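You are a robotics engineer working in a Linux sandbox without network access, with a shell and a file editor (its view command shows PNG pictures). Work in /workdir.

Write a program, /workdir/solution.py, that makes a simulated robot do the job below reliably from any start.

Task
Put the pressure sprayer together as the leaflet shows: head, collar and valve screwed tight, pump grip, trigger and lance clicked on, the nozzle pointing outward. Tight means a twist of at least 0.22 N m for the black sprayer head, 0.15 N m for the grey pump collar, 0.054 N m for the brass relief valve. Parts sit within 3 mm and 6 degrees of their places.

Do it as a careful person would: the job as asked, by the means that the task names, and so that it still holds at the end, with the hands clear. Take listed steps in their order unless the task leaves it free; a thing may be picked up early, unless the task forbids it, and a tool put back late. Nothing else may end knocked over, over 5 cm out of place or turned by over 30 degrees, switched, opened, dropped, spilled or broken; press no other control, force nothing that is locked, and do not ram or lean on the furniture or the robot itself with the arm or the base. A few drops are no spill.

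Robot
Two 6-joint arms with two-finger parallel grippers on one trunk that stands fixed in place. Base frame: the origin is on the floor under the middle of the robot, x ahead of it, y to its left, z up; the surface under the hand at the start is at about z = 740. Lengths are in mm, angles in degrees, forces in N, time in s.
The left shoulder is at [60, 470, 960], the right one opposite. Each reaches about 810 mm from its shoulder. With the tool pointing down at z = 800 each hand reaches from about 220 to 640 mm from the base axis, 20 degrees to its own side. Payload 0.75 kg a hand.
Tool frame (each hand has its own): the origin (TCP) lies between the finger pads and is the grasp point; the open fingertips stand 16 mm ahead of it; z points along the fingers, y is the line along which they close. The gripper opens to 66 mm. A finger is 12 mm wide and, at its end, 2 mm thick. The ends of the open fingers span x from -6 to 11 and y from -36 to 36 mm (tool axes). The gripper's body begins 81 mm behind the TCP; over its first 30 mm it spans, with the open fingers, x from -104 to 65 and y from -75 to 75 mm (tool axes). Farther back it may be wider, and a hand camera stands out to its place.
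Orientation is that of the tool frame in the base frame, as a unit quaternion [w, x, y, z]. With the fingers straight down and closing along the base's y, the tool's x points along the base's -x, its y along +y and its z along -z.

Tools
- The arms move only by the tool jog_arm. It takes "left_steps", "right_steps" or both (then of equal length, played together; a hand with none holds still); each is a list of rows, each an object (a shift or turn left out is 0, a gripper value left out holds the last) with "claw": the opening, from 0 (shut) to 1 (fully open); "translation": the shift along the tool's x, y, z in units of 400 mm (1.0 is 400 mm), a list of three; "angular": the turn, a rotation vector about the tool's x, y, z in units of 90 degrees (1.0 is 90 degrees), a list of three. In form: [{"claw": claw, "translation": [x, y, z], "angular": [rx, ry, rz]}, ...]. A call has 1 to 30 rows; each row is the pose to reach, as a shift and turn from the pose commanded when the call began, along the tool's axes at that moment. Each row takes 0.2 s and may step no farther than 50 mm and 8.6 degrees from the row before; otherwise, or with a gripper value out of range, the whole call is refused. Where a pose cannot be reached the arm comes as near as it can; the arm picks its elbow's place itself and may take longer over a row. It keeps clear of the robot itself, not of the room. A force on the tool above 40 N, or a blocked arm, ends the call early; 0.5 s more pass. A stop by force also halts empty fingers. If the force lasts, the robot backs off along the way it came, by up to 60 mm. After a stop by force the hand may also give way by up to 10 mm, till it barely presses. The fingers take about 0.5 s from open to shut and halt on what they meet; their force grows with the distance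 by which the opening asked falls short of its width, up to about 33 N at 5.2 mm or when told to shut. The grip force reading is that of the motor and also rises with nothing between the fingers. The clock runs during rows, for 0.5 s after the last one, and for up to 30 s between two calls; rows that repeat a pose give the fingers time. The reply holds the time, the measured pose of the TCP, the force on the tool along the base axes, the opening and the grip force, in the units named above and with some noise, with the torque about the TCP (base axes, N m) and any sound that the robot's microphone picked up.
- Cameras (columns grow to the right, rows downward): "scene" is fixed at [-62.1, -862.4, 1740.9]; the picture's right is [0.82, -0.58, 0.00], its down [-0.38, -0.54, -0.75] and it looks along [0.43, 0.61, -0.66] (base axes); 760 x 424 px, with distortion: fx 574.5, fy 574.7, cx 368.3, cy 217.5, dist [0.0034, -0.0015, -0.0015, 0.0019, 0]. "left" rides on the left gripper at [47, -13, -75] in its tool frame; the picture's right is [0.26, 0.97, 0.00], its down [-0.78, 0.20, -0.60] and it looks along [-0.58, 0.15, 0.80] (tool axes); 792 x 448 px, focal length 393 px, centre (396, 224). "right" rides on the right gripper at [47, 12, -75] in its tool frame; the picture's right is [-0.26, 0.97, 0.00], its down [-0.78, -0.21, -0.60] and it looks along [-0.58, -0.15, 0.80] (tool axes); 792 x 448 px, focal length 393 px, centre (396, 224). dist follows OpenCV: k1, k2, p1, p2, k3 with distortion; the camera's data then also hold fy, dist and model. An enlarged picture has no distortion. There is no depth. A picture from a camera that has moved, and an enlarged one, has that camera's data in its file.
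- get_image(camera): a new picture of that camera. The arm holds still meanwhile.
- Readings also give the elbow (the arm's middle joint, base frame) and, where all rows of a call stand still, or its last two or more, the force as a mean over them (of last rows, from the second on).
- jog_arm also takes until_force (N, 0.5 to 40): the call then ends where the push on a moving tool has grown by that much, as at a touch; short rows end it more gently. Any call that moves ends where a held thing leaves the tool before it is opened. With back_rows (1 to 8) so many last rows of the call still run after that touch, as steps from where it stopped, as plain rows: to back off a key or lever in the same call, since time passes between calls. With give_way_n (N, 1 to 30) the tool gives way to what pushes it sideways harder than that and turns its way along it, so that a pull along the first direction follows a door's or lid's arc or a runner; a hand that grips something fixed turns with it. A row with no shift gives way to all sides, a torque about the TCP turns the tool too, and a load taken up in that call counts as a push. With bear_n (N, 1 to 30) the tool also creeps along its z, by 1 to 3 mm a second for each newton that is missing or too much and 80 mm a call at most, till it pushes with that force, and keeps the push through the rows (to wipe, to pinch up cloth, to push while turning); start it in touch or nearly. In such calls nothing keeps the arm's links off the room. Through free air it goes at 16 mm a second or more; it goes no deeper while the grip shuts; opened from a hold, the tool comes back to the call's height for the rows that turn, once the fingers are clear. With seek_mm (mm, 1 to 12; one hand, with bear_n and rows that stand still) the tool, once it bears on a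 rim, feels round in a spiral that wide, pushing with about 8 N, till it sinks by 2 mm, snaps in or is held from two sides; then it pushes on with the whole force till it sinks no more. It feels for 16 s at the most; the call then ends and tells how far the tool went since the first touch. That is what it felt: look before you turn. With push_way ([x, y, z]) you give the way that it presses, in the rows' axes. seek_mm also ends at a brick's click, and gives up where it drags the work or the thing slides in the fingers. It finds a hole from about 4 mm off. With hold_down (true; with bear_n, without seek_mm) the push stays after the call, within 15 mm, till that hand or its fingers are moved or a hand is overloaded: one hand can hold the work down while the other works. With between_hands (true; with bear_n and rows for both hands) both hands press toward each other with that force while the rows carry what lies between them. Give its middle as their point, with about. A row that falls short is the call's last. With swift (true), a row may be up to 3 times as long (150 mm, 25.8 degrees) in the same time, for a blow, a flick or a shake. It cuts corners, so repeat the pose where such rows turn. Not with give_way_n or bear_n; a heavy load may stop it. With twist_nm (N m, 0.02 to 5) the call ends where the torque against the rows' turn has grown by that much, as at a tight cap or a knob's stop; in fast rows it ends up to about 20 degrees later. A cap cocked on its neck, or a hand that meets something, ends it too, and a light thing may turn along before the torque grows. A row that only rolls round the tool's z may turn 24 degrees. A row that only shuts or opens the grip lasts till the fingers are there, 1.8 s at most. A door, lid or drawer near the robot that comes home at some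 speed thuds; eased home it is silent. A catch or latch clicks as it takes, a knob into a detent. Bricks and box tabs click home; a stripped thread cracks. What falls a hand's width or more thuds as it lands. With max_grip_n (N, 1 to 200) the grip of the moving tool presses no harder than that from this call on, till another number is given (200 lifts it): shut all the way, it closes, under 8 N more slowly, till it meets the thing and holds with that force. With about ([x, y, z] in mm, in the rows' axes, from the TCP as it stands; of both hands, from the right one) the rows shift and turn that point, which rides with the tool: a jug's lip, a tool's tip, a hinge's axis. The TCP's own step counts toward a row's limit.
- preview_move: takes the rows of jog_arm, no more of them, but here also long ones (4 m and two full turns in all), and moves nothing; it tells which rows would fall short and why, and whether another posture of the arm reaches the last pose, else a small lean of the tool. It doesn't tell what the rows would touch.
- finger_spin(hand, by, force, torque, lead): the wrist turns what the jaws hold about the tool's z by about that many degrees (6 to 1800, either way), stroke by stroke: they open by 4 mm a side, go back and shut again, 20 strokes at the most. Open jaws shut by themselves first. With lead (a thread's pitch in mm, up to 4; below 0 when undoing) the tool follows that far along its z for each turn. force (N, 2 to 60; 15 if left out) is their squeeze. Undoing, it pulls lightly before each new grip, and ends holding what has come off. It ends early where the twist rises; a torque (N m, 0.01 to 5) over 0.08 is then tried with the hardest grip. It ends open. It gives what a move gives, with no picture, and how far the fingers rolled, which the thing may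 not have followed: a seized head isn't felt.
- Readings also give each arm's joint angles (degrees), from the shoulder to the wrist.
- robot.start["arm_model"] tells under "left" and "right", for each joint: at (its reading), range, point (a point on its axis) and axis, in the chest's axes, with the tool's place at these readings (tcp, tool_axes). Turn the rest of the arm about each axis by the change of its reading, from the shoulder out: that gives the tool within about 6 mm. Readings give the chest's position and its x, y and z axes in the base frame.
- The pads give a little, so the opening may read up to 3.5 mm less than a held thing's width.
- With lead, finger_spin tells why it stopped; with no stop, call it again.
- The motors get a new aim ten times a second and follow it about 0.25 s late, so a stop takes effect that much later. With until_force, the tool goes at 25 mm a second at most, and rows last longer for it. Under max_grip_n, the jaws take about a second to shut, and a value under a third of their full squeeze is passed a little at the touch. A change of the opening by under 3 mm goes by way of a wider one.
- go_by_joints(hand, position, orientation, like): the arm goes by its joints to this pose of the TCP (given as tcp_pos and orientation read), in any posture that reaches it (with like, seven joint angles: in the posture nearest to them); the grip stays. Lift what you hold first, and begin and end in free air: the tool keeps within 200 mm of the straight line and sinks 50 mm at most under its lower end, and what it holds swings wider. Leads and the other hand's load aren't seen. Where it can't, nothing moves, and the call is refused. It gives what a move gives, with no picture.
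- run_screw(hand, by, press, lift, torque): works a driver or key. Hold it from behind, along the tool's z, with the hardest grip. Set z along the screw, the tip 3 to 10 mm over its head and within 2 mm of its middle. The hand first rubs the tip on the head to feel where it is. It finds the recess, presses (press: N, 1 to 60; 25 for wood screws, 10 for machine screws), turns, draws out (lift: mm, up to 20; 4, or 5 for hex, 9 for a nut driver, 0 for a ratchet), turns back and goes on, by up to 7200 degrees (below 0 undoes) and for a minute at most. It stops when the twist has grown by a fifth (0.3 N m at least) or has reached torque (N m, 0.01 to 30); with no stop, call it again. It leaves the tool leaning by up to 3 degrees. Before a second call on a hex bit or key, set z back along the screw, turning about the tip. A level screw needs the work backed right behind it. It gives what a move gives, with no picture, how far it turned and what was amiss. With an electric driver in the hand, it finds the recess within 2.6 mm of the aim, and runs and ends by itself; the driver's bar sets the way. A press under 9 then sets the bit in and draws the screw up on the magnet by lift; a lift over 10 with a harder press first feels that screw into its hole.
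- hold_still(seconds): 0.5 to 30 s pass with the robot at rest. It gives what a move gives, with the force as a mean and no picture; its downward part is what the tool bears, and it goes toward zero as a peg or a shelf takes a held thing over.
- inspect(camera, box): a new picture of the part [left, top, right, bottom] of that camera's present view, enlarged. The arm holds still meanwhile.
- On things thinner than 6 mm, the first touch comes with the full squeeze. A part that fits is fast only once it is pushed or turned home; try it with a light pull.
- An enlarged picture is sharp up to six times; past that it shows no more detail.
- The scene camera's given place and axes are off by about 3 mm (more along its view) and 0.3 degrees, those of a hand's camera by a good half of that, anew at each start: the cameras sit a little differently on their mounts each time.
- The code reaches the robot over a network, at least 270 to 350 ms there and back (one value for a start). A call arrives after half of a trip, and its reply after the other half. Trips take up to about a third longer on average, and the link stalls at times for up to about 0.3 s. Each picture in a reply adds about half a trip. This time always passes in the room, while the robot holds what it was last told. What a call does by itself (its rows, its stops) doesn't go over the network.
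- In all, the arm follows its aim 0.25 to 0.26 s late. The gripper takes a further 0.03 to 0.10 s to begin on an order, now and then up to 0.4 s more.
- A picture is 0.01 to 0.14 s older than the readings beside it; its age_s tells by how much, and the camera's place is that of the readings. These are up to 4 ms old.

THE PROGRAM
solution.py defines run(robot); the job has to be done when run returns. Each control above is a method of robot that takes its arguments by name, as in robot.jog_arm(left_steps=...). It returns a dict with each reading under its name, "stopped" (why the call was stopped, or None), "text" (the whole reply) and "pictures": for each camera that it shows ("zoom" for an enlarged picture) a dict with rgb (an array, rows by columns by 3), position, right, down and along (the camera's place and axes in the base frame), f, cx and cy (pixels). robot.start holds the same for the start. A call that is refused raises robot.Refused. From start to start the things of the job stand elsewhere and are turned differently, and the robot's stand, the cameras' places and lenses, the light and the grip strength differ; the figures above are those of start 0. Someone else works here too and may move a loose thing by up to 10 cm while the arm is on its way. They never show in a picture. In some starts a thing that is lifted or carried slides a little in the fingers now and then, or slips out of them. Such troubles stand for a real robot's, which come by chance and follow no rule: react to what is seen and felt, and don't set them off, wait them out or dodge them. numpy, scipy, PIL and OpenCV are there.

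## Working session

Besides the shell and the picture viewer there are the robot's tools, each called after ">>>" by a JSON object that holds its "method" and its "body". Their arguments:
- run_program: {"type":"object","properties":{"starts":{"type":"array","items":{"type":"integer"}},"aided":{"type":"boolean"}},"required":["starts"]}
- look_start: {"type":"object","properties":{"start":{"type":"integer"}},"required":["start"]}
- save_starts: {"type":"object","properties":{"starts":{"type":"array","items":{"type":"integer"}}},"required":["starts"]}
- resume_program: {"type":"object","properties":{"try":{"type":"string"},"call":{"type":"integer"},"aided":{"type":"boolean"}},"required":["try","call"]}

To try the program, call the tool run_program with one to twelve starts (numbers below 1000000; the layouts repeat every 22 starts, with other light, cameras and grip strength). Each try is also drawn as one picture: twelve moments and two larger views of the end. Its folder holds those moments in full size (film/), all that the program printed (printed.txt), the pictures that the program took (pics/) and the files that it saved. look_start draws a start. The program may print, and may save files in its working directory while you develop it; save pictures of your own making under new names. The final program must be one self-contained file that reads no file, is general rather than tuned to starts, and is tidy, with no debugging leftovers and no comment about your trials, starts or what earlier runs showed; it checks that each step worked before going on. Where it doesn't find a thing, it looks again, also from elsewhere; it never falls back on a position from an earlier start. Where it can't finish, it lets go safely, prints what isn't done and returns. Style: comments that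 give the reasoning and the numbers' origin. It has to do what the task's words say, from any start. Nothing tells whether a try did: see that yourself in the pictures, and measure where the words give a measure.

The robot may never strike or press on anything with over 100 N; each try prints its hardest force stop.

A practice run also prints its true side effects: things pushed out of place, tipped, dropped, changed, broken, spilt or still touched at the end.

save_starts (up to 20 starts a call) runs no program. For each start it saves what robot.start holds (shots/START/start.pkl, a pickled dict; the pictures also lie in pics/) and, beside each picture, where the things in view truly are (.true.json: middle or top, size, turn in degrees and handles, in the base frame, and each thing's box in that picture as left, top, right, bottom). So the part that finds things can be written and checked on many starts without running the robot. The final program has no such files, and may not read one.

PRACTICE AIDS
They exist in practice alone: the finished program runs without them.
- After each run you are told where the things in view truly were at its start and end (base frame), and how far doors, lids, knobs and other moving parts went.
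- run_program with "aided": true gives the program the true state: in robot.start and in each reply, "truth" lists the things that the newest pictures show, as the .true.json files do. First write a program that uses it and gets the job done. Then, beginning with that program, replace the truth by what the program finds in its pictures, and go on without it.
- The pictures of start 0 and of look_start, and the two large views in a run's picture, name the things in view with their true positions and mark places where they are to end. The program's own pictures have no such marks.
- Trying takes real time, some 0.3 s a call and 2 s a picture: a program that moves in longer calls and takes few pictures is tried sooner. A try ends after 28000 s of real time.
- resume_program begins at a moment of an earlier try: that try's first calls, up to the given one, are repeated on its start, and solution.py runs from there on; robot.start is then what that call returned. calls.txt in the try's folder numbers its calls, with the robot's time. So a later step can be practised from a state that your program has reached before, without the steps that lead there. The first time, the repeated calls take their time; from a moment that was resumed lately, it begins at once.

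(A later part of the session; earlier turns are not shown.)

```bash
cd /workdir && cat src/40_camera.py src/50_fitting.py
```

```text
# --------------------------------------------------------------------------------------
# Cameras and their calibration
# --------------------------------------------------------------------------------------

def camera_frame(picture):
    axes = np.c_[picture["right"], picture["down"], picture["along"]]
    return pose(Rotation.from_matrix(axes).as_matrix(), picture["position"])


class View:
    """A picture without distortion, the true pose of its camera and where the hands were."""

    def __init__(self, rig, camera, picture):
        self.camera, self.rgb = camera, np.ascontiguousarray(picture["rgb"], np.uint8)
        self.focal, self.centre = picture["f"], np.array([picture["cx"], picture["cy"]]) - 0.5
        if "dist" in picture:
            lens, ideal = (np.array([[self.focal, 0, self.centre[0]], [0, fy, self.centre[1]], [0, 0, 1]])
                           for fy in (picture["fy"], self.focal))
            self.rgb = cv2.undistort(self.rgb, lens, np.array(picture["dist"], float), None, ideal)
        self.given = camera_frame(picture)
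        self.joints = {side: arm.picture_joints(picture) if side == camera else arm.joints
                       for side, arm in rig.arms.items()}
        self.widths = {side: arm.width for side, arm in rig.arms.items()}
        self.place(rig)

    def place(self, rig):
        self.frame = rig.camera_pose(self, rig.errors_of(self.camera))
        self.tools = {side: arm.tool_at(self.joints[side]) for side, arm in rig.arms.items()}
        self.robot = Union(*[arm.body(self.joints[side], self.widths[side], fingers_only=side == self.camera)
                             for side, arm in rig.arms.items()])

    def project(self, points):
        """Pixels and depths of points in the base frame."""
        local = (np.asarray(points, float) - self.frame[:3, 3]) @ self.frame[:3, :3]
        depth = np.maximum(local[..., 2], 1e-3)
        return local[..., :2] / depth[..., None] * self.focal + self.centre, depth

    def rays(self, pixels):
        flat = (np.atleast_2d(pixels) - self.centre) / self.focal
        return unit(np.c_[flat, np.ones(len(flat))]) @ self.frame[:3, :3].T

    def shows(self, pixels, border=0):
        size = np.array(self.rgb.shape[1::-1]) - 1
        return np.all((pixels >= border) & (pixels <= size - border), axis=-1)

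    def sample(self, points, grain):
        """The colours at these points, smoothed to about `grain` mm."""
        pixels, depth = self.project(points)
        pixels = np.clip(pixels, 0, np.array(self.rgb.shape[1::-1]) - 1).reshape(len(points), -1, 2)
        blur = 0.6 * max(1.0, grain * self.focal / np.median(depth))
        low = np.maximum(pixels.min(axis=(0, 1)) - 3 * blur - 1, 0).astype(int)
        high = (pixels.max(axis=(0, 1)) + 3 * blur + 2).astype(int)
        patch = cv2.GaussianBlur(self.rgb[low[1]:high[1], low[0]:high[0]].astype(np.float32), (0, 0), blur)
        return cv2.remap(patch, (pixels - low).astype(np.float32), None, cv2.INTER_LINEAR).reshape(points.shape)


class Rig:
    """Both arms and the three cameras, in one common frame."""

    def __init__(self, robot):
        self.link = Link(robot)
        self.arms = {side: Arm(self.link, side) for side in SIDES}
        self.scene_errors = np.zeros(6)
        self.first = {name: View(self, name, picture) for name, picture in robot.start["pictures"].items()}

    def other(self, arm):
        return self.arms["left" if arm.side == "right" else "right"]

    def errors_of(self, camera):
        return self.scene_errors if camera == "scene" else self.arms[camera].errors

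    def camera_pose(self, view, errors):
        if view.camera == "scene":
            return view.given @ twist_pose(errors)
        return self.arms[view.camera].camera_at(view.joints[view.camera], errors)

    def look(self, camera):
        return View(self, camera, self.link.call("get_image", camera=camera)["pictures"][camera])

    def zoom(self, camera, points, margin=10.0):
        """An enlarged picture of the points with `margin` mm round them; None if out of sight."""
        whole = self.first[camera]
        if camera != "scene":
            whole.joints[camera] = self.arms[camera].joints
        whole.place(self)
        pixels, depth = whole.project(np.atleast_2d(points))
        inside = whole.shows(pixels)
        if not inside.any():
            return None
        pixels, pad = pixels[inside], (margin * whole.focal / depth[inside])[:, None]
        low, high = (pixels - pad).min(0), (pixels + pad).max(0)
        size = np.array(whole.rgb.shape[1::-1])
        half = size / 2 * np.clip(((high - low) / size).max(), 1 / 6, 1)    # sharp up to six times
        middle = np.clip((low + high) / 2, half, size - half)
        box = [int(round(edge)) for edge in np.r_[middle - half, middle + half]]
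        return View(self, camera, self.link.call("inspect", camera=camera, box=box)["pictures"]["zoom"])


def find_features(view):
    """SIFT points on wood grain and print. The robot is dark and moves, so dark areas are left out."""
    grey = cv2.cvtColor(view.rgb, cv2.COLOR_RGB2GRAY)
    dark = (grey < 0.5 * np.percentile(grey, 75)).astype(np.uint8)
    dark = cv2.dilate(cv2.erode(dark, np.ones((13, 13))), np.ones((29, 29)))
    points, traits = cv2.SIFT_create(1500, contrastThreshold=0.008, edgeThreshold=15).detectAndCompute(grey, 1 - dark)
    if len(points) < 2:
        return np.zeros((2, 2)), np.zeros((2, 128), np.float32)
    # OpenCV's SIFT reports its points a quarter of a pixel too far right and down.
    return np.array([p.pt for p in points]) - 0.25, np.sqrt(traits / traits.sum(1, keepdims=True))


def track_features(views):
    """Lists of (view index, pixel), one for each spot that several views show."""
    features = [find_features(view) for view in views]
    leader = {}

    def root(key):
        while leader.setdefault(key, key) != key:
            key = leader[key]
        return key

    for i, j in itertools.combinations(range(len(views)), 2):
        if views[i].camera == views[j].camera == "scene":
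            continue
        likeness = features[i][1] @ features[j][1].T
        rows, best = np.arange(len(likeness)), likeness.argmax(1)
        mutual = likeness.max(0)[best] == likeness[rows, best]
        gap = 1 - likeness[rows, best]
        likeness[rows, best] = 0
        mine = np.flatnonzero(mutual & (gap < 0.6 * (1 - likeness.max(1))))     # Lowe's ratio, squared
        if len(mine) < 12:
            continue
        flat = [(features[k][0][index] - views[k].centre) / views[k].focal
                for k, index in ((i, mine), (j, best[mine]))]
        agree = cv2.findEssentialMat(*flat, np.eye(3), cv2.USAC_MAGSAC, 0.999, 1 / 400)[1]
        if agree is not None and agree.sum() >= 10:
            for index in mine[agree[:, 0] > 0]:
                leader[root((i, index))] = root((j, best[index]))
    tracks = {}
    for i, index in list(leader):
        tracks.setdefault(root((i, index)), []).append((i, features[i][0][index]))
    return [track for track in tracks.values() if len({i for i, _ in track}) == len(track)]


def cross_matrix(vectors):
    return np.cross(np.eye(3), vectors[:, None, :])


def calibrate(rig, views):
    """Bundle adjustment: finds the arms' and cameras' errors that make all pictures agree.

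    Returns the number of sightings that fit, for each camera, and the spots that were seen.
    """
    points, sightings = [], []
    for track in track_features(views):
        origins = np.array([views[i].frame[:3, 3] for i, _ in track])
        rays = np.vstack([views[i].rays(pixel) for i, pixel in track])
        point, crossing = nearest_point(origins, rays)
        # Raw readings may be 6 degrees and more off, so only gross mismatches go out here.
        if crossing > 0.03 and -100 < point[2] - TABLE_Z < 350 and norm(unit(point - origins) - rays).max() < 0.2:
            sightings += [(i, len(points), *pixel) for i, pixel in track]
            points.append(point)
    if len(points) < 50:
        return dict.fromkeys(rig.first, 0), np.zeros((0, 3))
    points, sightings = np.array(points), np.array(sightings)
    in_view, of_point = sightings[:, :2].T.astype(int)
    seen = ((sightings[:, 2:] - np.array([view.centre for view in views])[in_view])
            / np.array([view.focal for view in views])[in_view, None])
    # How far each error is expected to go, from the task's figures.
    arm_spread = np.r_[np.radians([1, 1, 1, 4, 4, 4]), spread(0.2, 1.7), spread(0.4, 2.0)]
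    prior = np.r_[arm_spread, arm_spread, spread(0.3, np.array([3, 3, 6]))] ** -2.0
    columns = {"left": slice(0, 18), "right": slice(18, 36), "scene": slice(36, 42)}
    noise = 0.5 / 393       # half a pixel of a hand camera
    for tolerance in np.r_[np.geomspace(60, 1.5, 14), [1.5] * 4]:
        frames, slopes = np.array([view.frame for view in views]), np.zeros((len(views), 6, 42))
        for view, slope in zip(views, slopes):
            errors, back = rig.errors_of(view.camera), inverse(view.frame)
            slope[:, columns[view.camera]] = np.transpose(
                [pose_twist(back @ rig.camera_pose(view, errors + nudge)) / 1e-5
                 for nudge in 1e-5 * np.eye(len(errors))])
        axes = frames[in_view, :3, :3]
        local = np.einsum("ni,nij->nj", points[of_point] - frames[in_view, :3, 3], axes)
        miss = (local[:, :2] / local[:, 2:] - seen) / noise
        weight = 1 / np.sqrt(1 + (norm(miss) / tolerance) ** 2)
        lens = np.zeros((len(local), 2, 3))
        lens[:, 0, 0] = lens[:, 1, 1] = 1
        lens[:, :, 2] = -local[:, :2] / local[:, 2:]
        lens *= (weight / local[:, 2] / noise)[:, None, None]
        by_point = lens @ axes.transpose(0, 2, 1)
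        by_error = np.concatenate([lens @ cross_matrix(local), -lens], 2) @ slopes[in_view]
        # Normal equations with the points eliminated; the last column is the right-hand side.
        rest = np.concatenate([by_error, (miss * weight[:, None])[:, :, None]], 2)
        own, mixed = np.tile(1e-4 * np.eye(3), (len(points), 1, 1)), np.zeros((len(points), 3, 43))
        np.add.at(own, of_point, by_point.transpose(0, 2, 1) @ by_point)
        np.add.at(mixed, of_point, by_point.transpose(0, 2, 1) @ rest)
        solved = np.linalg.solve(own, mixed)
        rest = rest.reshape(-1, 43)
        reduced = rest.T @ rest - mixed.reshape(-1, 43).T @ solved.reshape(-1, 43)
        now = np.concatenate([rig.errors_of(camera) for camera in columns])
        step = -np.linalg.solve(reduced[:42, :42] + np.diag(prior), reduced[:42, 42] + prior * now)
        points -= solved @ np.r_[step, 1]
        for camera, part in columns.items():
            rig.errors_of(camera)[:] += step[part]
        for view in views:
            view.place(rig)
    fits = norm(miss) < 2
    cameras = np.array([view.camera for view in views])[in_view]
    return {camera: fits[cameras == camera].sum() for camera in columns}, points[np.bincount(of_point, fits) >= 2]


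def level(rig, views, points, heights):
    """Turns and lifts the common frame so that most of these points come to their known heights."""
    middle, over = np.median(points, axis=0), points[:, 2] - heights
    terms, plane = np.c_[points[:, :2] - middle[:2], np.ones(len(points))], np.r_[0, 0, np.median(over)]
    for tolerance in np.geomspace(8, 0.7, 20):
        weight = 1 / (1 + ((over - terms @ plane) / tolerance) ** 2)
        plane = np.linalg.lstsq(terms * weight[:, None], over * weight, rcond=None)[0]
    change = pose(swing(unit(np.r_[-plane[:2], 1]), UP), middle) @ shift(*-middle) @ shift(z=-plane[2])
    for arm in rig.arms.values():
        arm.errors[12:] = pose_twist(shift(*-arm.shoulder) @ change @ arm.foot(arm.errors) @ shift(*arm.shoulder))
    given = rig.first["scene"].given
    rig.scene_errors[:] = pose_twist(inverse(given) @ change @ given @ twist_pose(rig.scene_errors))
    for view in views:
        view.place(rig)


# Where the left hand goes to look over the table (the right one mirrors it): x, y, z, azimuth,
# pitch and roll. The poses exercise every joint, and stay 70 mm above the tallest part.
SURVEY = [(330, 480, 1050, 0, 95, 0), (500, 430, 990, -40, 100, 0), (470, 330, 1040, -30, 62, -10),
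          (520, 150, 980, -35, 58, -15), (430, 200, 985, -30, 95, 80), (330, 230, 1060, -10, 85, 10),
          (330, 40, 1040, -15, 70, 0), (330, 40, 975, -55, 92, -110), (380, 90, 990, -50, 92, 30),
          (270, 200, 1000, -65, 62, -15), (240, 330, 1080, -30, 82, -10)]
PARKED = (300, 600, 1060, 20, 90, 0)


def mirrored(arm, x, y, z, azimuth, pitch, roll):
    mirror = np.sign(arm.shoulder[1])
    return pose(tool_axes(azimuth * mirror, pitch, roll * mirror), (x, y * mirror, z))


# --------------------------------------------------------------------------------------
# Fitting the things' edges to pictures
# --------------------------------------------------------------------------------------

CAMERA_PLAY = {"left": 0.5, "right": 0.5, "scene": 1.0}     # mm left over after the calibration
CANDIDATES = 5                                              # picture edges kept for each model point


def in_sight(view, points, things):
    """Which points the view shows, hidden neither by these things nor by the robot."""
    eye = view.frame[:3, 3]
    pixels, depth = view.project(points)
    seen = view.shows(pixels, 2) & (depth > 15)
    if not seen.any():
        return seen
    rays = points - eye
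    for thing in things:
        if thing.local is not None:
            frame = thing.pose_in(view)
            towards = carry(frame, thing.middle) - eye
            share = np.clip(rays @ towards / (rays ** 2).sum(1), 0, 1)
            near = seen & (norm(share[:, None] * rays - towards) < thing.radius + 1)
            if near.any():
                seen[near] = ~Placed(thing.shape, frame).hides(points[near], eye)
    if seen.any():
        seen[seen] = ~view.robot.hides(points[seen], eye, margin=0.8)
    return seen


class Sighting:
    """One thing's visible edge points in one view, and the picture's edges within `reach` of each.

    offsets, strengths: how far along its normal (mm) each candidate lies, and how clear it is.
    slopes: how a point moves along its normal with the thing's twist about its middle.
    normals: those normals in the base frame.
    """

    def __init__(self, view, thing, things, reach):
        frame = thing.pose_in(view)
        eye = view.frame[:3, 3]
        grain = max(norm(carry(frame, thing.middle) - eye) / view.focal, reach / 24, 0.1)   # mm a pixel
        self.view, self.thing, self.grain = view, thing, grain
        rows = Placed(thing.shape, frame).edges(eye, max(2.5 * grain, min(thing.radius / 30, 8 * grain), 0.7))
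        rows = rows[in_sight(view, rows[:, 0], things)]
        normals = np.cross(unit(rows[:, 0] - eye), rows[:, 1])
        rows, normals = rows[norm(normals) > 0.25], unit(normals[norm(normals) > 0.25])
        outward = (normals * rows[:, 2]).sum(1)
        self.points, self.normals = rows[:, 0], np.where(outward[:, None] < 0, -normals, normals)
        self.outline = outward != 0
        self.weights = np.where(self.outline, 1.0, 0.6)
        arms, ways = carry(inverse(frame), self.points) - thing.middle, self.normals @ frame[:3, :3]
        self.slopes = np.c_[np.cross(arms, ways), ways]
        self.offsets = self.strengths = np.zeros((0, CANDIDATES))
        if len(rows):
            self.search(max(int(reach / grain) + 2, 5))

    def search(self, count):
        view, grain = self.view, self.grain
        sideways = np.cross(self.normals, unit(self.points - view.frame[:3, 3]))
        steps, lanes = np.arange(-count - 2, count + 3) * grain, np.arange(-2, 3) * grain
        spots = (self.points[:, None, None] + steps[:, None] * self.normals[:, None, None]
                 + lanes[:, None, None] * sideways[:, None, None])
        strip = view.sample(spots, grain)                       # point, lane, step, colour
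        tone = np.log(strip + 14)       # contrast counts by ratio, except in the noise of the darkest tones
        line = tone.mean(1)
        across = norm(line[:, 2:] - line[:, :-2])
        along = norm(tone[:, 3:].mean(1) - tone[:, :2].mean(1))[:, 1:-1] * 2 / 3
        before, here, after = across[:, :-2], across[:, 1:-1], across[:, 2:]
        clear = here ** 2 / (here ** 2 + 0.07 ** 2 + 6 * along[:, 1:-1] ** 2) * (here / (here + 0.1)) ** 0.5
        clear *= (here > before) & (here >= after)
        offsets = steps[2:-2] + grain * np.clip((after - before) / (4 * here - 2 * after - 2 * before + 1e-9), -1, 1)
        best = np.argsort(-clear * np.exp(-(offsets / steps[-1]) ** 2 / 2), axis=1)[:, :CANDIDATES]
        self.offsets, self.strengths = (np.take_along_axis(a, best, 1) for a in (offsets, clear))

    def matches(self):
        """For each point, from 0 to 1: whether a clear edge lies on it."""
        return (self.strengths * np.exp(-self.offsets ** 2 / (2 * max(0.4, self.grain) ** 2))).max(1, initial=0)


class Fit:
    """Moves things until their edges lie on those in the views.

    `doubts` gives for each thing the spread of its twist about its middle, in its own axes.
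    The first view's camera is taken as true; the others may shift by their play.
    Afterwards `quality` is each thing's share of matched edge, and `sureness` its covariance.
    """

    def __init__(self, views, doubts, things):
        self.views, self.movers = [view for view in views if view is not None], list(doubts)
        self.things = [thing for thing in things if thing not in doubts] + self.movers
        plays = [np.full(3, CAMERA_PLAY[view.camera] if i else 0.01) for i, view in enumerate(self.views)]
        self.spreads = np.concatenate([np.maximum(doubts[thing], 1e-4) for thing in self.movers] + plays)
        self.state, self.random = np.zeros(len(self.spreads)), np.random.default_rng(0)
        self.origins = [thing.local for thing in self.movers], [view.frame for view in self.views]
        reach = max(2.5 * norm(doubts[thing] * np.repeat([thing.radius / 2, 1], 3)) / 1.7 for thing in self.movers)
        reach = min(reach, 16.0) + 1.5
        try:
            while reach > 1.6:
                self.improve(reach, tries=48)
                reach /= 2
            self.improve(1.2, tries=1)
            self.sightings = self.look(1.2)
        finally:
            for view, frame in zip(self.views, self.origins[1]):
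                view.frame = frame
        self.quality, self.sureness = {}, {}
        for i, thing in enumerate(self.movers):
            own = [s for s in self.sightings if s.thing is thing]
            self.quality[thing] = sum(s.matches() @ s.weights for s in own) / (sum(s.weights.sum() for s in own) + 5)
            self.sureness[thing] = self.covariance[6 * i:6 * i + 6, 6 * i:6 * i + 6]

    def look(self, reach):
        return [Sighting(view, thing, self.things, reach) for view in self.views for thing in self.movers]

    def improve(self, reach, tries):
        """Robust least squares from several random beginnings at once; the best end is kept."""
        sightings, blocks = self.look(reach), []
        for s in sightings:
            blocks.append(np.zeros((len(s.points), len(self.state))))
            thing, view = 6 * self.movers.index(s.thing), 6 * len(self.movers) + 3 * self.views.index(s.view)
            blocks[-1][:, thing:thing + 6], blocks[-1][:, view:view + 3] = s.slopes, -s.normals
        slopes = np.vstack(blocks)
        offsets = np.vstack([s.offsets for s in sightings]).T[:, None].astype(np.float32)
        strengths = np.vstack([s.strengths * s.weights[:, None] for s in sightings]).T[:, None].astype(np.float32)
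        finest = np.concatenate([np.full(len(s.points), max(0.25, 0.7 * s.grain)) for s in sightings])
        prior = self.spreads ** -2.0
        steps = self.random.normal(size=(tries, len(prior))) * self.spreads * 1.3
        steps[0] = 0
        steps /= np.maximum(1, np.sqrt(((steps @ slopes.T) ** 2).sum(1) / (len(slopes) + 1)) * 2.5 / reach)[:, None]
        for width in np.geomspace(reach / 3, max(reach / 12, 0.25), 8):
            variance = (np.maximum(width, finest) ** 2).astype(np.float32)
            misses = offsets - (steps @ slopes.T).astype(np.float32)
            likely = strengths * np.exp(np.maximum(-misses ** 2 / (2 * variance), -30))
            total = likely.sum(0) + 0.15                # the chance that the true edge isn't seen
            trust = 0.15 / variance / total             # neighbouring points err together
            pull = (trust * (likely * misses).sum(0)) @ slopes - prior * (self.state + steps)
            curvature = (slopes.T * (trust * likely.sum(0))[:, None]) @ slopes + np.diag(prior)
            steps = steps + 1.3 * np.linalg.solve(curvature, pull[..., None])[..., 0]
        merit = 0.15 * np.log(likely.max(0, initial=0) + 0.15).sum(1) - (self.state + steps) ** 2 @ prior / 2
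        self.state = self.state + steps[merit.argmax()]
        self.covariance = np.linalg.inv(curvature[merit.argmax()])
        twists, shifts = np.split(self.state, [6 * len(self.movers)])
        for thing, origin, twist in zip(self.movers, self.origins[0], twists.reshape(-1, 6)):
            thing.local = origin @ shift(*thing.middle) @ twist_pose(twist) @ shift(*-thing.middle)
        for view, origin, offset in zip(self.views, self.origins[1], shifts.reshape(-1, 3)):
            view.frame = shift(*offset) @ origin
```

```bash
cd /workdir && cat src/55_finding.py src/60_pilot.py src/65_grasps.py
```

```text
# --------------------------------------------------------------------------------------
# Finding things: the views vote by colour on a grid over the table, and edges decide
# --------------------------------------------------------------------------------------

CELL = 4.0
GRID_CORNER, GRID_CELLS = np.array([200.0, -640.0]), (160, 320)     # all that the hands can reach


def step_up(values, middle, width):
    return np.clip((values - middle) / width + 0.5, 0, 1)


class Tints:
    """A view's colours as logarithms against the bare board, which takes out light and colour cast.

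    Pixels that show the robot don't count, nor does a view with too little of the board in it.
    """

    def __init__(self, view):
        self.view, size = view, view.rgb.shape[1::-1]
        spots = np.array(list(itertools.product(range(450, 700, 15), range(-330, 331, 15), [TABLE_Z])), float)
        spots = spots[in_sight(view, spots, [])]
        self.board = np.full(3, 255, np.float32)
        if len(spots) > 25:
            self.board = np.median(view.sample(spots[:, None], 1.0)[:, 0], axis=0) + 1
        pixels = np.stack(np.meshgrid(*[np.arange(4, length, 8) for length in size]), -1)
        rays, eye = view.rays(pixels.reshape(-1, 2)), view.frame[:3, 3]
        ends = eye + rays * ((eye[2] - TABLE_Z) / np.maximum(-rays[:, 2:], 0.05))
        self.hidden = view.robot.hides(ends, eye, margin=1.0).reshape(pixels.shape[:2]) | (len(spots) <= 25)
        self.behind = ends.reshape(*pixels.shape[:2], 3)

    def free(self, backdrop=None):
        """1 in the pixels that count. `backdrop` tells what of the table's plane may lie behind them."""
        hidden = self.hidden | ~backdrop(self.behind) if backdrop else self.hidden
        return 1 - cv2.resize(cv2.dilate(hidden.astype(np.uint8), np.ones((3, 3))), self.view.rgb.shape[1::-1])

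    def likeness(self, colour):
        """From 0 to 1. Wood gets yellower and a little redder as it gets darker; parts lie off that line."""
        red, green, blue = cv2.split(cv2.log(self.view.rgb / self.board + np.float32(0.03)))
        light = (red + green) / 2
        redness, yellowness = red - green, light - blue
        beyond_wood = redness - np.minimum(0.4 * yellowness, 0.4)
        teal = step_up(-beyond_wood, 0.13, 0.1)
        if colour == "teal":
            return teal * (yellowness < 0.3)
        if colour == "red":
            return step_up(beyond_wood, 0.2, 0.16) * (light > -1.8)
        if colour == "yellow":
            return step_up(yellowness + 1.25 * light - np.clip(redness, 0, 0.2), 0.14, 0.2) * (beyond_wood < 0.05)
        if colour == "black":
            return step_up(-light - 0.9 * np.maximum(yellowness, 0), 0.6, 0.4) * (1 - teal)
        if colour == "pale":
            return step_up(-yellowness - 0.55 * light, 0.09, 0.08) * (1 - teal) * (beyond_wood < 0.1)
        return step_up(-yellowness, -0.08, 0.16)        # the board, against the table


def vote(tints, colour, heights, known=(), backdrop=None):
    """For each cell (x, y, height), the share of the views that show the colour there."""
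    sums = np.zeros((len(heights), *GRID_CELLS, 2), np.float32)
    for tint in tints:
        view, free = tint.view, tint.free(backdrop)
        for thing in known:
            pixels, depth = view.project(carry(thing.pose_in(view), thing.skin))
            if (depth > 20).any():
                outline = cv2.convexHull(pixels[depth > 20].astype(np.int32))
                cv2.polylines(cv2.fillConvexPoly(free, outline, 0), [outline], True, 0, 5)
        layers = cv2.blur(np.dstack([tint.likeness(colour) * free, free]).astype(np.float32), (3, 3))
        lens = np.array([[view.focal, 0, view.centre[0]], [0, view.focal, view.centre[1]], [0, 0, 1]])
        for total, height in zip(sums, heights):
            cells = np.array([[0, CELL, GRID_CORNER[0]], [CELL, 0, GRID_CORNER[1]], [0, 0, height], [0, 0, 1]])
            warp = lens @ inverse(view.frame)[:3] @ cells
            ahead = np.add.outer(warp[2, 1] * np.arange(GRID_CELLS[0]), warp[2, 0] * np.arange(GRID_CELLS[1])) > 20 - warp[2, 2]
            seen = cv2.warpPerspective(layers, warp, GRID_CELLS[::-1], flags=cv2.INTER_LINEAR | cv2.WARP_INVERSE_MAP)
            cv2.add(total, seen, total, ahead.view(np.uint8))
    return np.moveaxis(sums[..., 0] / (sums[..., 1] + 0.7), 0, -1)


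def best_views(views, thing, things, count):
    """The views that show the thing largest and most whole, from differing sides."""
    points = carry(thing.pose, thing.skin[::len(thing.skin) // 12])
    others = [other for other in things if other is not thing]
    ways = np.array([view.frame[:3, 3] - thing.centre for view in views])
    worth = np.array([in_sight(view, points, others).mean() ** 2 * view.focal for view in views]) / norm(ways)
    chosen = []
    while len(chosen) < count and worth.max() > 0:
        chosen.append(views[worth.argmax()])
        way, worth[worth.argmax()] = ways[worth.argmax()], 0
        worth *= np.clip(0.3 + norm(unit(ways) - unit(way)), 0, 1)
    return chosen


class World:
    """The parts and the board, and where they are."""

    def __init__(self):
        self.parts = {part.name: part for part in make_parts()}
        self.fixtures = {fixture.name: fixture for fixture in make_fixtures()}
        self.board = self.fixtures["board"]

    @property
    def things(self):
        return [thing for thing in [*self.parts.values(), *self.fixtures.values()] if thing.local is not None]

    def off_board(self, points):
        """How far the points lie outside the board's outline."""
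        return (abs(carry(inverse(self.board.local), points)[..., :2]) - self.board.skin[:, :2].max(0)).max(-1)

    def ground(self, points, margin=0.0):
        return TABLE_Z + BOARD_THICKNESS * (self.off_board(points) < margin)

    def find_board(self, tints):
        """Slides the board's outline over the votes: pale wood inside it, the table's outside."""
        top = TABLE_Z + BOARD_THICKNESS
        votes, best = vote(tints, "board", [top])[..., 0], -np.inf
        cells = np.stack(np.meshgrid(np.arange(-70, 71) * CELL, np.arange(-125, 126) * CELL, 0, indexing="ij"), -1)
        for yaw in np.arange(-12, 12.1, 1.0):
            self.board.local = spin(yaw)
            outside = self.off_board(cells[:, :, 0])
            inner, outer = (-20 < outside) & (outside < -2), (2 < outside) & (outside < 20)
            contrast = cv2.filter2D(votes, -1, inner / inner.sum() - outer / outer.sum(), borderType=cv2.BORDER_REPLICATE)
            if contrast.max() > best:
                cell = np.array(np.unravel_index(contrast.argmax(), contrast.shape))
                best, guess = contrast.max(), shift(*(GRID_CORNER + cell * CELL), top) @ spin(yaw)
        self.board.local = guess

    def fit_board(self, views):
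        if Fit(views, {self.board: spread([0, 0, 0.5], np.array([4, 4, 0]))}, []).quality[self.board] < 0.3:
            raise Trouble("the kit's board is not to be seen")
        for fixture in self.fixtures.values():
            fixture.local = self.board.local

    def on_table(self, points):
        """The table reaches 350 mm from the board's middle towards the robot, and 590 to each side."""
        x, y, _ = np.moveaxis(carry(inverse(self.board.local), points), -1, 0)
        return (x > -340) & (abs(y) < 570) & (x < np.where((y > 80) & (y < 450), 250, 168))

    def guesses(self, part, tints):
        """The likeliest ways for the part to stand or lie where its colour shows."""
        known = [thing for thing in self.things if thing is not part and thing.radius < 150]
        heights = np.arange(TABLE_Z + 2, TABLE_Z + 2 * part.radius + 20, CELL)
        cells = np.stack(np.meshgrid(*map(np.arange, GRID_CELLS), 0, indexing="ij"), -1) * CELL + np.r_[GRID_CORNER, 0]
        backdrop = self.on_table if part.colour == "pale" else None     # the wall and the leaflet are pale too
        votes = vote(tints, part.colour, heights, known, backdrop) * self.on_table(cells)
        heat = cv2.GaussianBlur((votes ** 3).sum(2), (0, 0), part.radius / CELL / 4)
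        inside, around = part.probes()
        reach = np.linspace(-1, 1, 11) * (part.radius / 3 + 6)
        found = []
        for _ in range(3):
            cell = np.array(np.unravel_index(heat.argmax(), heat.shape))
            cv2.circle(heat, cell[::-1].tolist(), int(part.radius / CELL / 2 + 4), 0, -1)
            spots = np.array(list(itertools.product(reach, reach, [0]))) + np.r_[GRID_CORNER + cell * CELL, 0]
            spots[:, 2] = self.ground(spots)
            for rest in part.rests():
                means = []
                for probes in (inside, around):
                    index = ((spots[:, None] + carry(rest, probes) - np.r_[GRID_CORNER, heights[0]]) / CELL).round()
                    means.append(votes.take(np.ravel_multi_index(index.astype(int).T, votes.shape, "clip")).mean(0))
                merit = means[0] - 0.7 * means[1]
                found.append((merit.max() * (1.25 if rest[2, 2] > 0.99 else 1), shift(*spots[merit.argmax()]) @ rest))
        found.sort(key=lambda guess: -guess[0])
        return [frame for merit, frame in found[:12] if merit > max(0.6 * found[0][0], 0.03)]

    def try_pose(self, part, frame, views, doubt=3.0):
        """Fits the part from this guess, and returns how well it matches."""
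        part.local, part.arm = frame, None
        views = best_views(views, part, self.things, 5)
        if not views:
            return 0.0
        # A part stands square unless it lies on its side or on the board's edge.
        outside = self.off_board(carry(frame, part.skin))
        lean = 0.5 if abs(frame[2, 2]) > 0.999 and (outside.max() < -4 or outside.min() > 4) else 9.0
        doubts = {part: spread([lean, lean, 0 if part.turned else 6], np.array([doubt, doubt, 2.5]))}
        return Fit(views, doubts, self.things).quality[part]

    def find(self, part, tints):
        """Looks for the part in these views. Returns how well it matches where it was put."""
        views, best = [tint.view for tint in tints], (0.0, None)
        if part.name in HOLDERS:
            best = self.try_pose(part, self.board.local @ HOLDERS[part.name], views, 1.5), part.local
        if best[0] < FOUND:
            for rank, guess in enumerate(self.guesses(part, tints)):
                quality = self.try_pose(part, guess, views) - 0.004 * rank
                if quality > best[0]:
                    best = quality, part.local
                if rank == 0 and quality > FOUND + 0.1 and part.local[2, 2] > 0.99 and part.turned:
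                    break
        part.local = best[1] if best[0] > FOUND else None
        return best[0]


FOUND = 0.33


# --------------------------------------------------------------------------------------
# Moving among the things
# --------------------------------------------------------------------------------------

ROOM = 20.0     # kept clear in long moves: the soft arm strays by up to 11 mm


class Pilot:
    """Plans and makes the arms' moves so that nothing is touched."""

    def __init__(self, rig, world):
        self.rig, self.world = rig, world
        self.random = np.random.default_rng(0)

    def gauge(self, arm, opening=None, ignore=(), load=None, grasp=None, alone=False):
        """A function that tells for given joints how far the arm and its load are from everything.

        By default the hand is as it is now. `alone` leaves the other arm out.
        """
        if opening is None:
            opening, load, grasp = max(arm.width, arm.opening), arm.load, arm.load and arm.load.local
        other = self.rig.other(arm)
        other_body = other.body(other.joints, other.width)
        things = [thing for thing in self.world.things if thing not in ignore and thing is not load and thing.radius < 150]
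        skins = [carry(thing.pose, thing.skin) for thing in things]
        centres, radii = np.array([thing.centre for thing in things]), np.array([thing.radius for thing in things])
        leaflet = Placed(self.world.fixtures["leaflet"].shape, self.world.board.local)
        own = [PALM_SKIN] + [carry(frame, FINGER_SKIN) for frame in finger_frames(opening)]
        own = np.vstack(own + ([carry(grasp, load.skin[::3])] if load else []))

        def room(joints):
            tool, body = arm.tool_at(joints), arm.body(joints, opening)
            if load:
                body = Union(body, Placed(load.shape, tool @ grasp))
            points = carry(tool, own)
            gaps = [(points[:, 2] - self.world.ground(points, 3.0)).min(), leaflet.distance(points).min(),
                    50 if alone else other_body.distance(points).min() - 5, 50]
            near = np.flatnonzero(body.distance(centres) - radii < min(gaps))
            if len(near):
                gaps.append(body.distance(np.vstack([skins[i] for i in near])).min())
            return min(gaps)

        return room

    @staticmethod
    def is_free(arm, room, waypoints):
        """Close to its ends a path may come as near to things as the ends themselves do."""
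        ends = [(arm.tool_at(joints)[:3, 3], room(joints)) for joints in (waypoints[0], waypoints[-1])]
        for a, b in zip(waypoints, waypoints[1:]):
            for share in spaced(abs(b - a) @ [600, 500, 400, 200, 200, 100], 25):
                joints = a + share * (b - a)
                place = arm.tool_at(joints)[:3, 3]
                if room(joints) < min([ROOM] + [gap - 2 + 0.15 * norm(place - end) for end, gap in ends]):
                    return False
        return True

    def route(self, arm, goal, room=None):
        """Waypoints to these joints: straight, else over the things, else by some random detour."""
        room, start = room or self.gauge(arm), arm.joints
        tools = arm.tool_at(start), arm.tool_at(goal)

        def detours():
            yield []
            for back, rise in itertools.product((0, 50), (30, 70, 120, 180, 250)):
                top = min(tool[2, 3] for tool in tools) + rise
                backed = [tool @ shift(z=-back) for tool in tools]
                high = [shift(z=max(0, top - tool[2, 3])) @ tool for tool in backed]
                yield [arm.joints_for(tool) for tool in (backed[0], *high, backed[1])]
                yield [joints - [0, max(0, top - tool[2, 3]) / 500, 0, 0, 0, 0] for joints, tool in zip((start, goal), tools)]
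            for _ in range(150):
                offsets = self.random.normal(size=(2, 3)) * [50, 50, 70] + [-10, 0, 90]
                yield [arm.joints_for(shift(*offset) @ tool) for offset, tool in zip(offsets, tools)]

        for between in detours():
            if all(joints is not None for joints in between) and self.is_free(arm, room, [start, *between, goal]):
                return [*between, goal]
        return None

    def travel(self, arm, tool, pace=None):
        goal = arm.joints_for(tool)
        waypoints = None if goal is None else self.route(arm, goal)
        if waypoints is None:
            raise Trouble(f"no free way for the {arm.side} arm")
        arm.follow([joints - SAG for joints in waypoints], pace or (0.6 if arm.load else 1.0), rest=1)

    @staticmethod
    def glide(arm, tool, pace=0.3, **options):
        """A short straight move; the aim keeps its present lead over the joints."""
        start, joints = arm.tool, arm.joints
        count = int(norm(tool[:3, 3] - start[:3, 3]) / 12) + 1
        line = [arm.joints_for(blend(start, tool, (i + 1) / count), -1.5) for i in range(count)]
        if any(step is None for step in line):
            raise Trouble(f"a straight move leads out of the {arm.side} arm's reach")
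        middle, waypoints = arm.solve(arm.aim) - arm.slack - joints, []
        for before, step in zip([joints] + line, line):
            waypoints.append(step + middle + STICTION * np.clip((step - before) / np.radians(0.2), -1, 1))
        return arm.follow([waypoints[0] - line[0] + joints] + waypoints, pace, rest=1, **options)

    def park(self, arm):
        self.travel(arm, mirrored(arm, *PARKED))

    def watch(self, arm, points, distance=220.0, elevation=25.0, unlike=(), ignore=(), avoid=None):
        """Takes the free hand to where its camera sees these points well, and not along `unlike`."""
        middle, room, found = points.mean(0), self.gauge(arm), []
        other = self.rig.other(arm)
        blockers = Union(other.body(other.joints, other.width), *[Placed(thing.shape, thing.pose) for thing in self.world.things
                         if thing not in ignore and norm(thing.centre - middle) < thing.radius + distance])
        sight = unit(np.array([0, 0, 20]) - arm.mount[:3, 3])       # the gap between the open fingertips
        for azimuth, pitch, roll in itertools.product(range(-180, 180, 15), range(25, 125, 12), (0, 180)):
            axes = tool_axes(azimuth, pitch, roll)
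            way = axes @ sight
            for far in (distance, 1.4 * distance):
                eye = middle - far * way
                tool = pose(axes, eye - axes @ arm.mount[:3, 3])
                joints = arm.joints_for(tool, 3) if way[2] < 0 else None
                if joints is not None:
                    cost = (abs(np.degrees(np.arcsin(-way[2])) - elevation) / 25 + far / distance + norm(joints - arm.joints) / 3
                            + sum(3 * (way @ seen) ** 4 for seen in unlike))
                    found.append((cost, len(found), tool, joints, eye))
        best = []
        for cost, index, tool, joints, eye in sorted(found):
            if len(best) > 2 and cost > sorted(best)[2][0]:
                break
            if room(joints) > ROOM + 10:
                best.append((cost + 6 * blockers.hides(points, eye).mean(), index, tool))
        for _, _, tool in sorted(best)[:5]:
            if self.route(arm, arm.joints_for(tool)):
                return self.travel(arm, tool)
        raise Trouble(f"the {arm.side} hand finds no place to look from")


# --------------------------------------------------------------------------------------
# Choosing the hand and the grasp
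# --------------------------------------------------------------------------------------

PAD_X = 4.0     # the middle of the pads near the fingertips, along the tool's x


class Hold:
    """A place to take a part: `height` up its axis and `aside` of it, where it is `width` thick.

    `depth` is the pads' spot along the tool's z; `cost` ranks the hold among the part's others.
    """

    def __init__(self, height, width, depth, cost=0.0, aside=0.0):
        self.height, self.width, self.depth, self.cost, self.aside = height, width, depth, cost, aside
        self.opening = min(FULL_OPENING, width + 18)

    def grasp(self, azimuth, pitch, roll):
        """The tool's pose in the part's frame. At pitch 90 it comes along the axis, from the top."""
        return shift(z=self.height) @ pose(tool_axes(azimuth, pitch, roll)) @ shift(-PAD_X, self.aside, -self.depth)


HOLDS = {
    "flask": [Hold(143, 42.4, 10), Hold(117, 53.8, 6, cost=1)],
    "strainer": [Hold(86.5, 42, 10)],
    "seal": [Hold(2.1, 4, 13, aside=19.2), Hold(2.1, 4, 13, aside=-19.2)],      # by its wall, so it stays round
    "head": [Hold(57.5, 33, 11), Hold(36, 52, 7, cost=0.5)],
    "barrel": [Hold(116.5, 32.2, 10)],
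    "rod": [Hold(133, 8, 7)],
    "collar": [Hold(11.5, 42.2, 10)],
    "grip": [Hold(20.5, 38, 8)],
    "valve": [Hold(18, 15.8, 10)],
    "trigger": [Hold(16.5, 20.6, 11)],
    "lance": [Hold(26, 15.6, 8)],
}


def strain(arm, tool):
    """How awkward a pose is for the arm: near a limit, the stretched elbow or the straight wrist."""
    joints = arm.joints_for(tool, 1.5)
    if joints is None:
        return np.inf
    _, _, elbow, forearm, wrist, roll = np.degrees(joints)
    return (max(0, 42 - elbow) / 15 + 0.4 * (forearm / 90) ** 2 + max(0, 35 - wrist) / 15
            + max(0, wrist - 110) / 10 + (roll / 170) ** 4)


class Plan:
    """Which arm takes a part by which hold and grasp, and the tool's pose on the first goal."""

    def __init__(self, arm, hold, grasp, delivery):
        self.arm, self.hold, self.grasp, self.delivery = arm, hold, grasp, delivery


def plan_grasps(pilot, part, goals, any_heading=True, best_pitch=75):
    """The ways to take the part where it is and bring it to each goal, the best first.

    With `any_heading` the part may arrive turned about its axis.
    """
    options, azimuths = [], np.arange(0, 360, 15)
    for arm, hold in itertools.product(pilot.rig.arms.values(), HOLDS[part.name]):
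        for pitch, roll in itertools.product(range(90, -1, -10), (0, 180)):
            grasps = [hold.grasp(azimuth, pitch, roll) for azimuth in azimuths]
            picks = [strain(arm, part.pose @ grasp) if (part.pose @ grasp)[2, 2] < -0.25 else np.inf for grasp in grasps]
            if min(picks) == np.inf:
                continue
            places = [max(strain(arm, goal @ grasp) for goal in goals) for grasp in grasps]
            for i, pick in enumerate(picks):
                for j in np.argsort(places)[:5] if any_heading else [i]:
                    cost = 0.5 * pick + places[j] + hold.cost + abs(pitch - best_pitch) / 40 + roll / 400
                    if cost < np.inf:
                        options.append((cost, len(options), arm, hold, grasps[i], grasps[j]))
    gauges, rooms = {}, {}

    def room(arm, opening, frame, grasp):
        if (arm, opening) not in gauges:
            gauges[arm, opening] = pilot.gauge(arm, opening, [part], alone=True)
        key = arm, opening, id(grasp)
        if key not in rooms:
            poses = [arm.joints_for(frame @ grasp @ shift(z=-back)) for back in (0, 20, 45)]
            rooms[key] = min(-1 if joints is None else gauges[arm, opening](joints) for joints in poses)
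        return rooms[key]

    plans = []
    for cost, index, arm, hold, taken, given in sorted(options):
        if len(plans) > 5 and cost > sorted(plans)[5][0]:
            break
        free = room(arm, hold.opening, part.pose, taken)
        if free > 1 and room(arm, hold.width + 8, goals[-1], given) > 0.5:
            plans.append((cost + 3 / free, index, Plan(arm, hold, taken, goals[0] @ given)))
    return [plan for _, _, plan in sorted(plans)]
```

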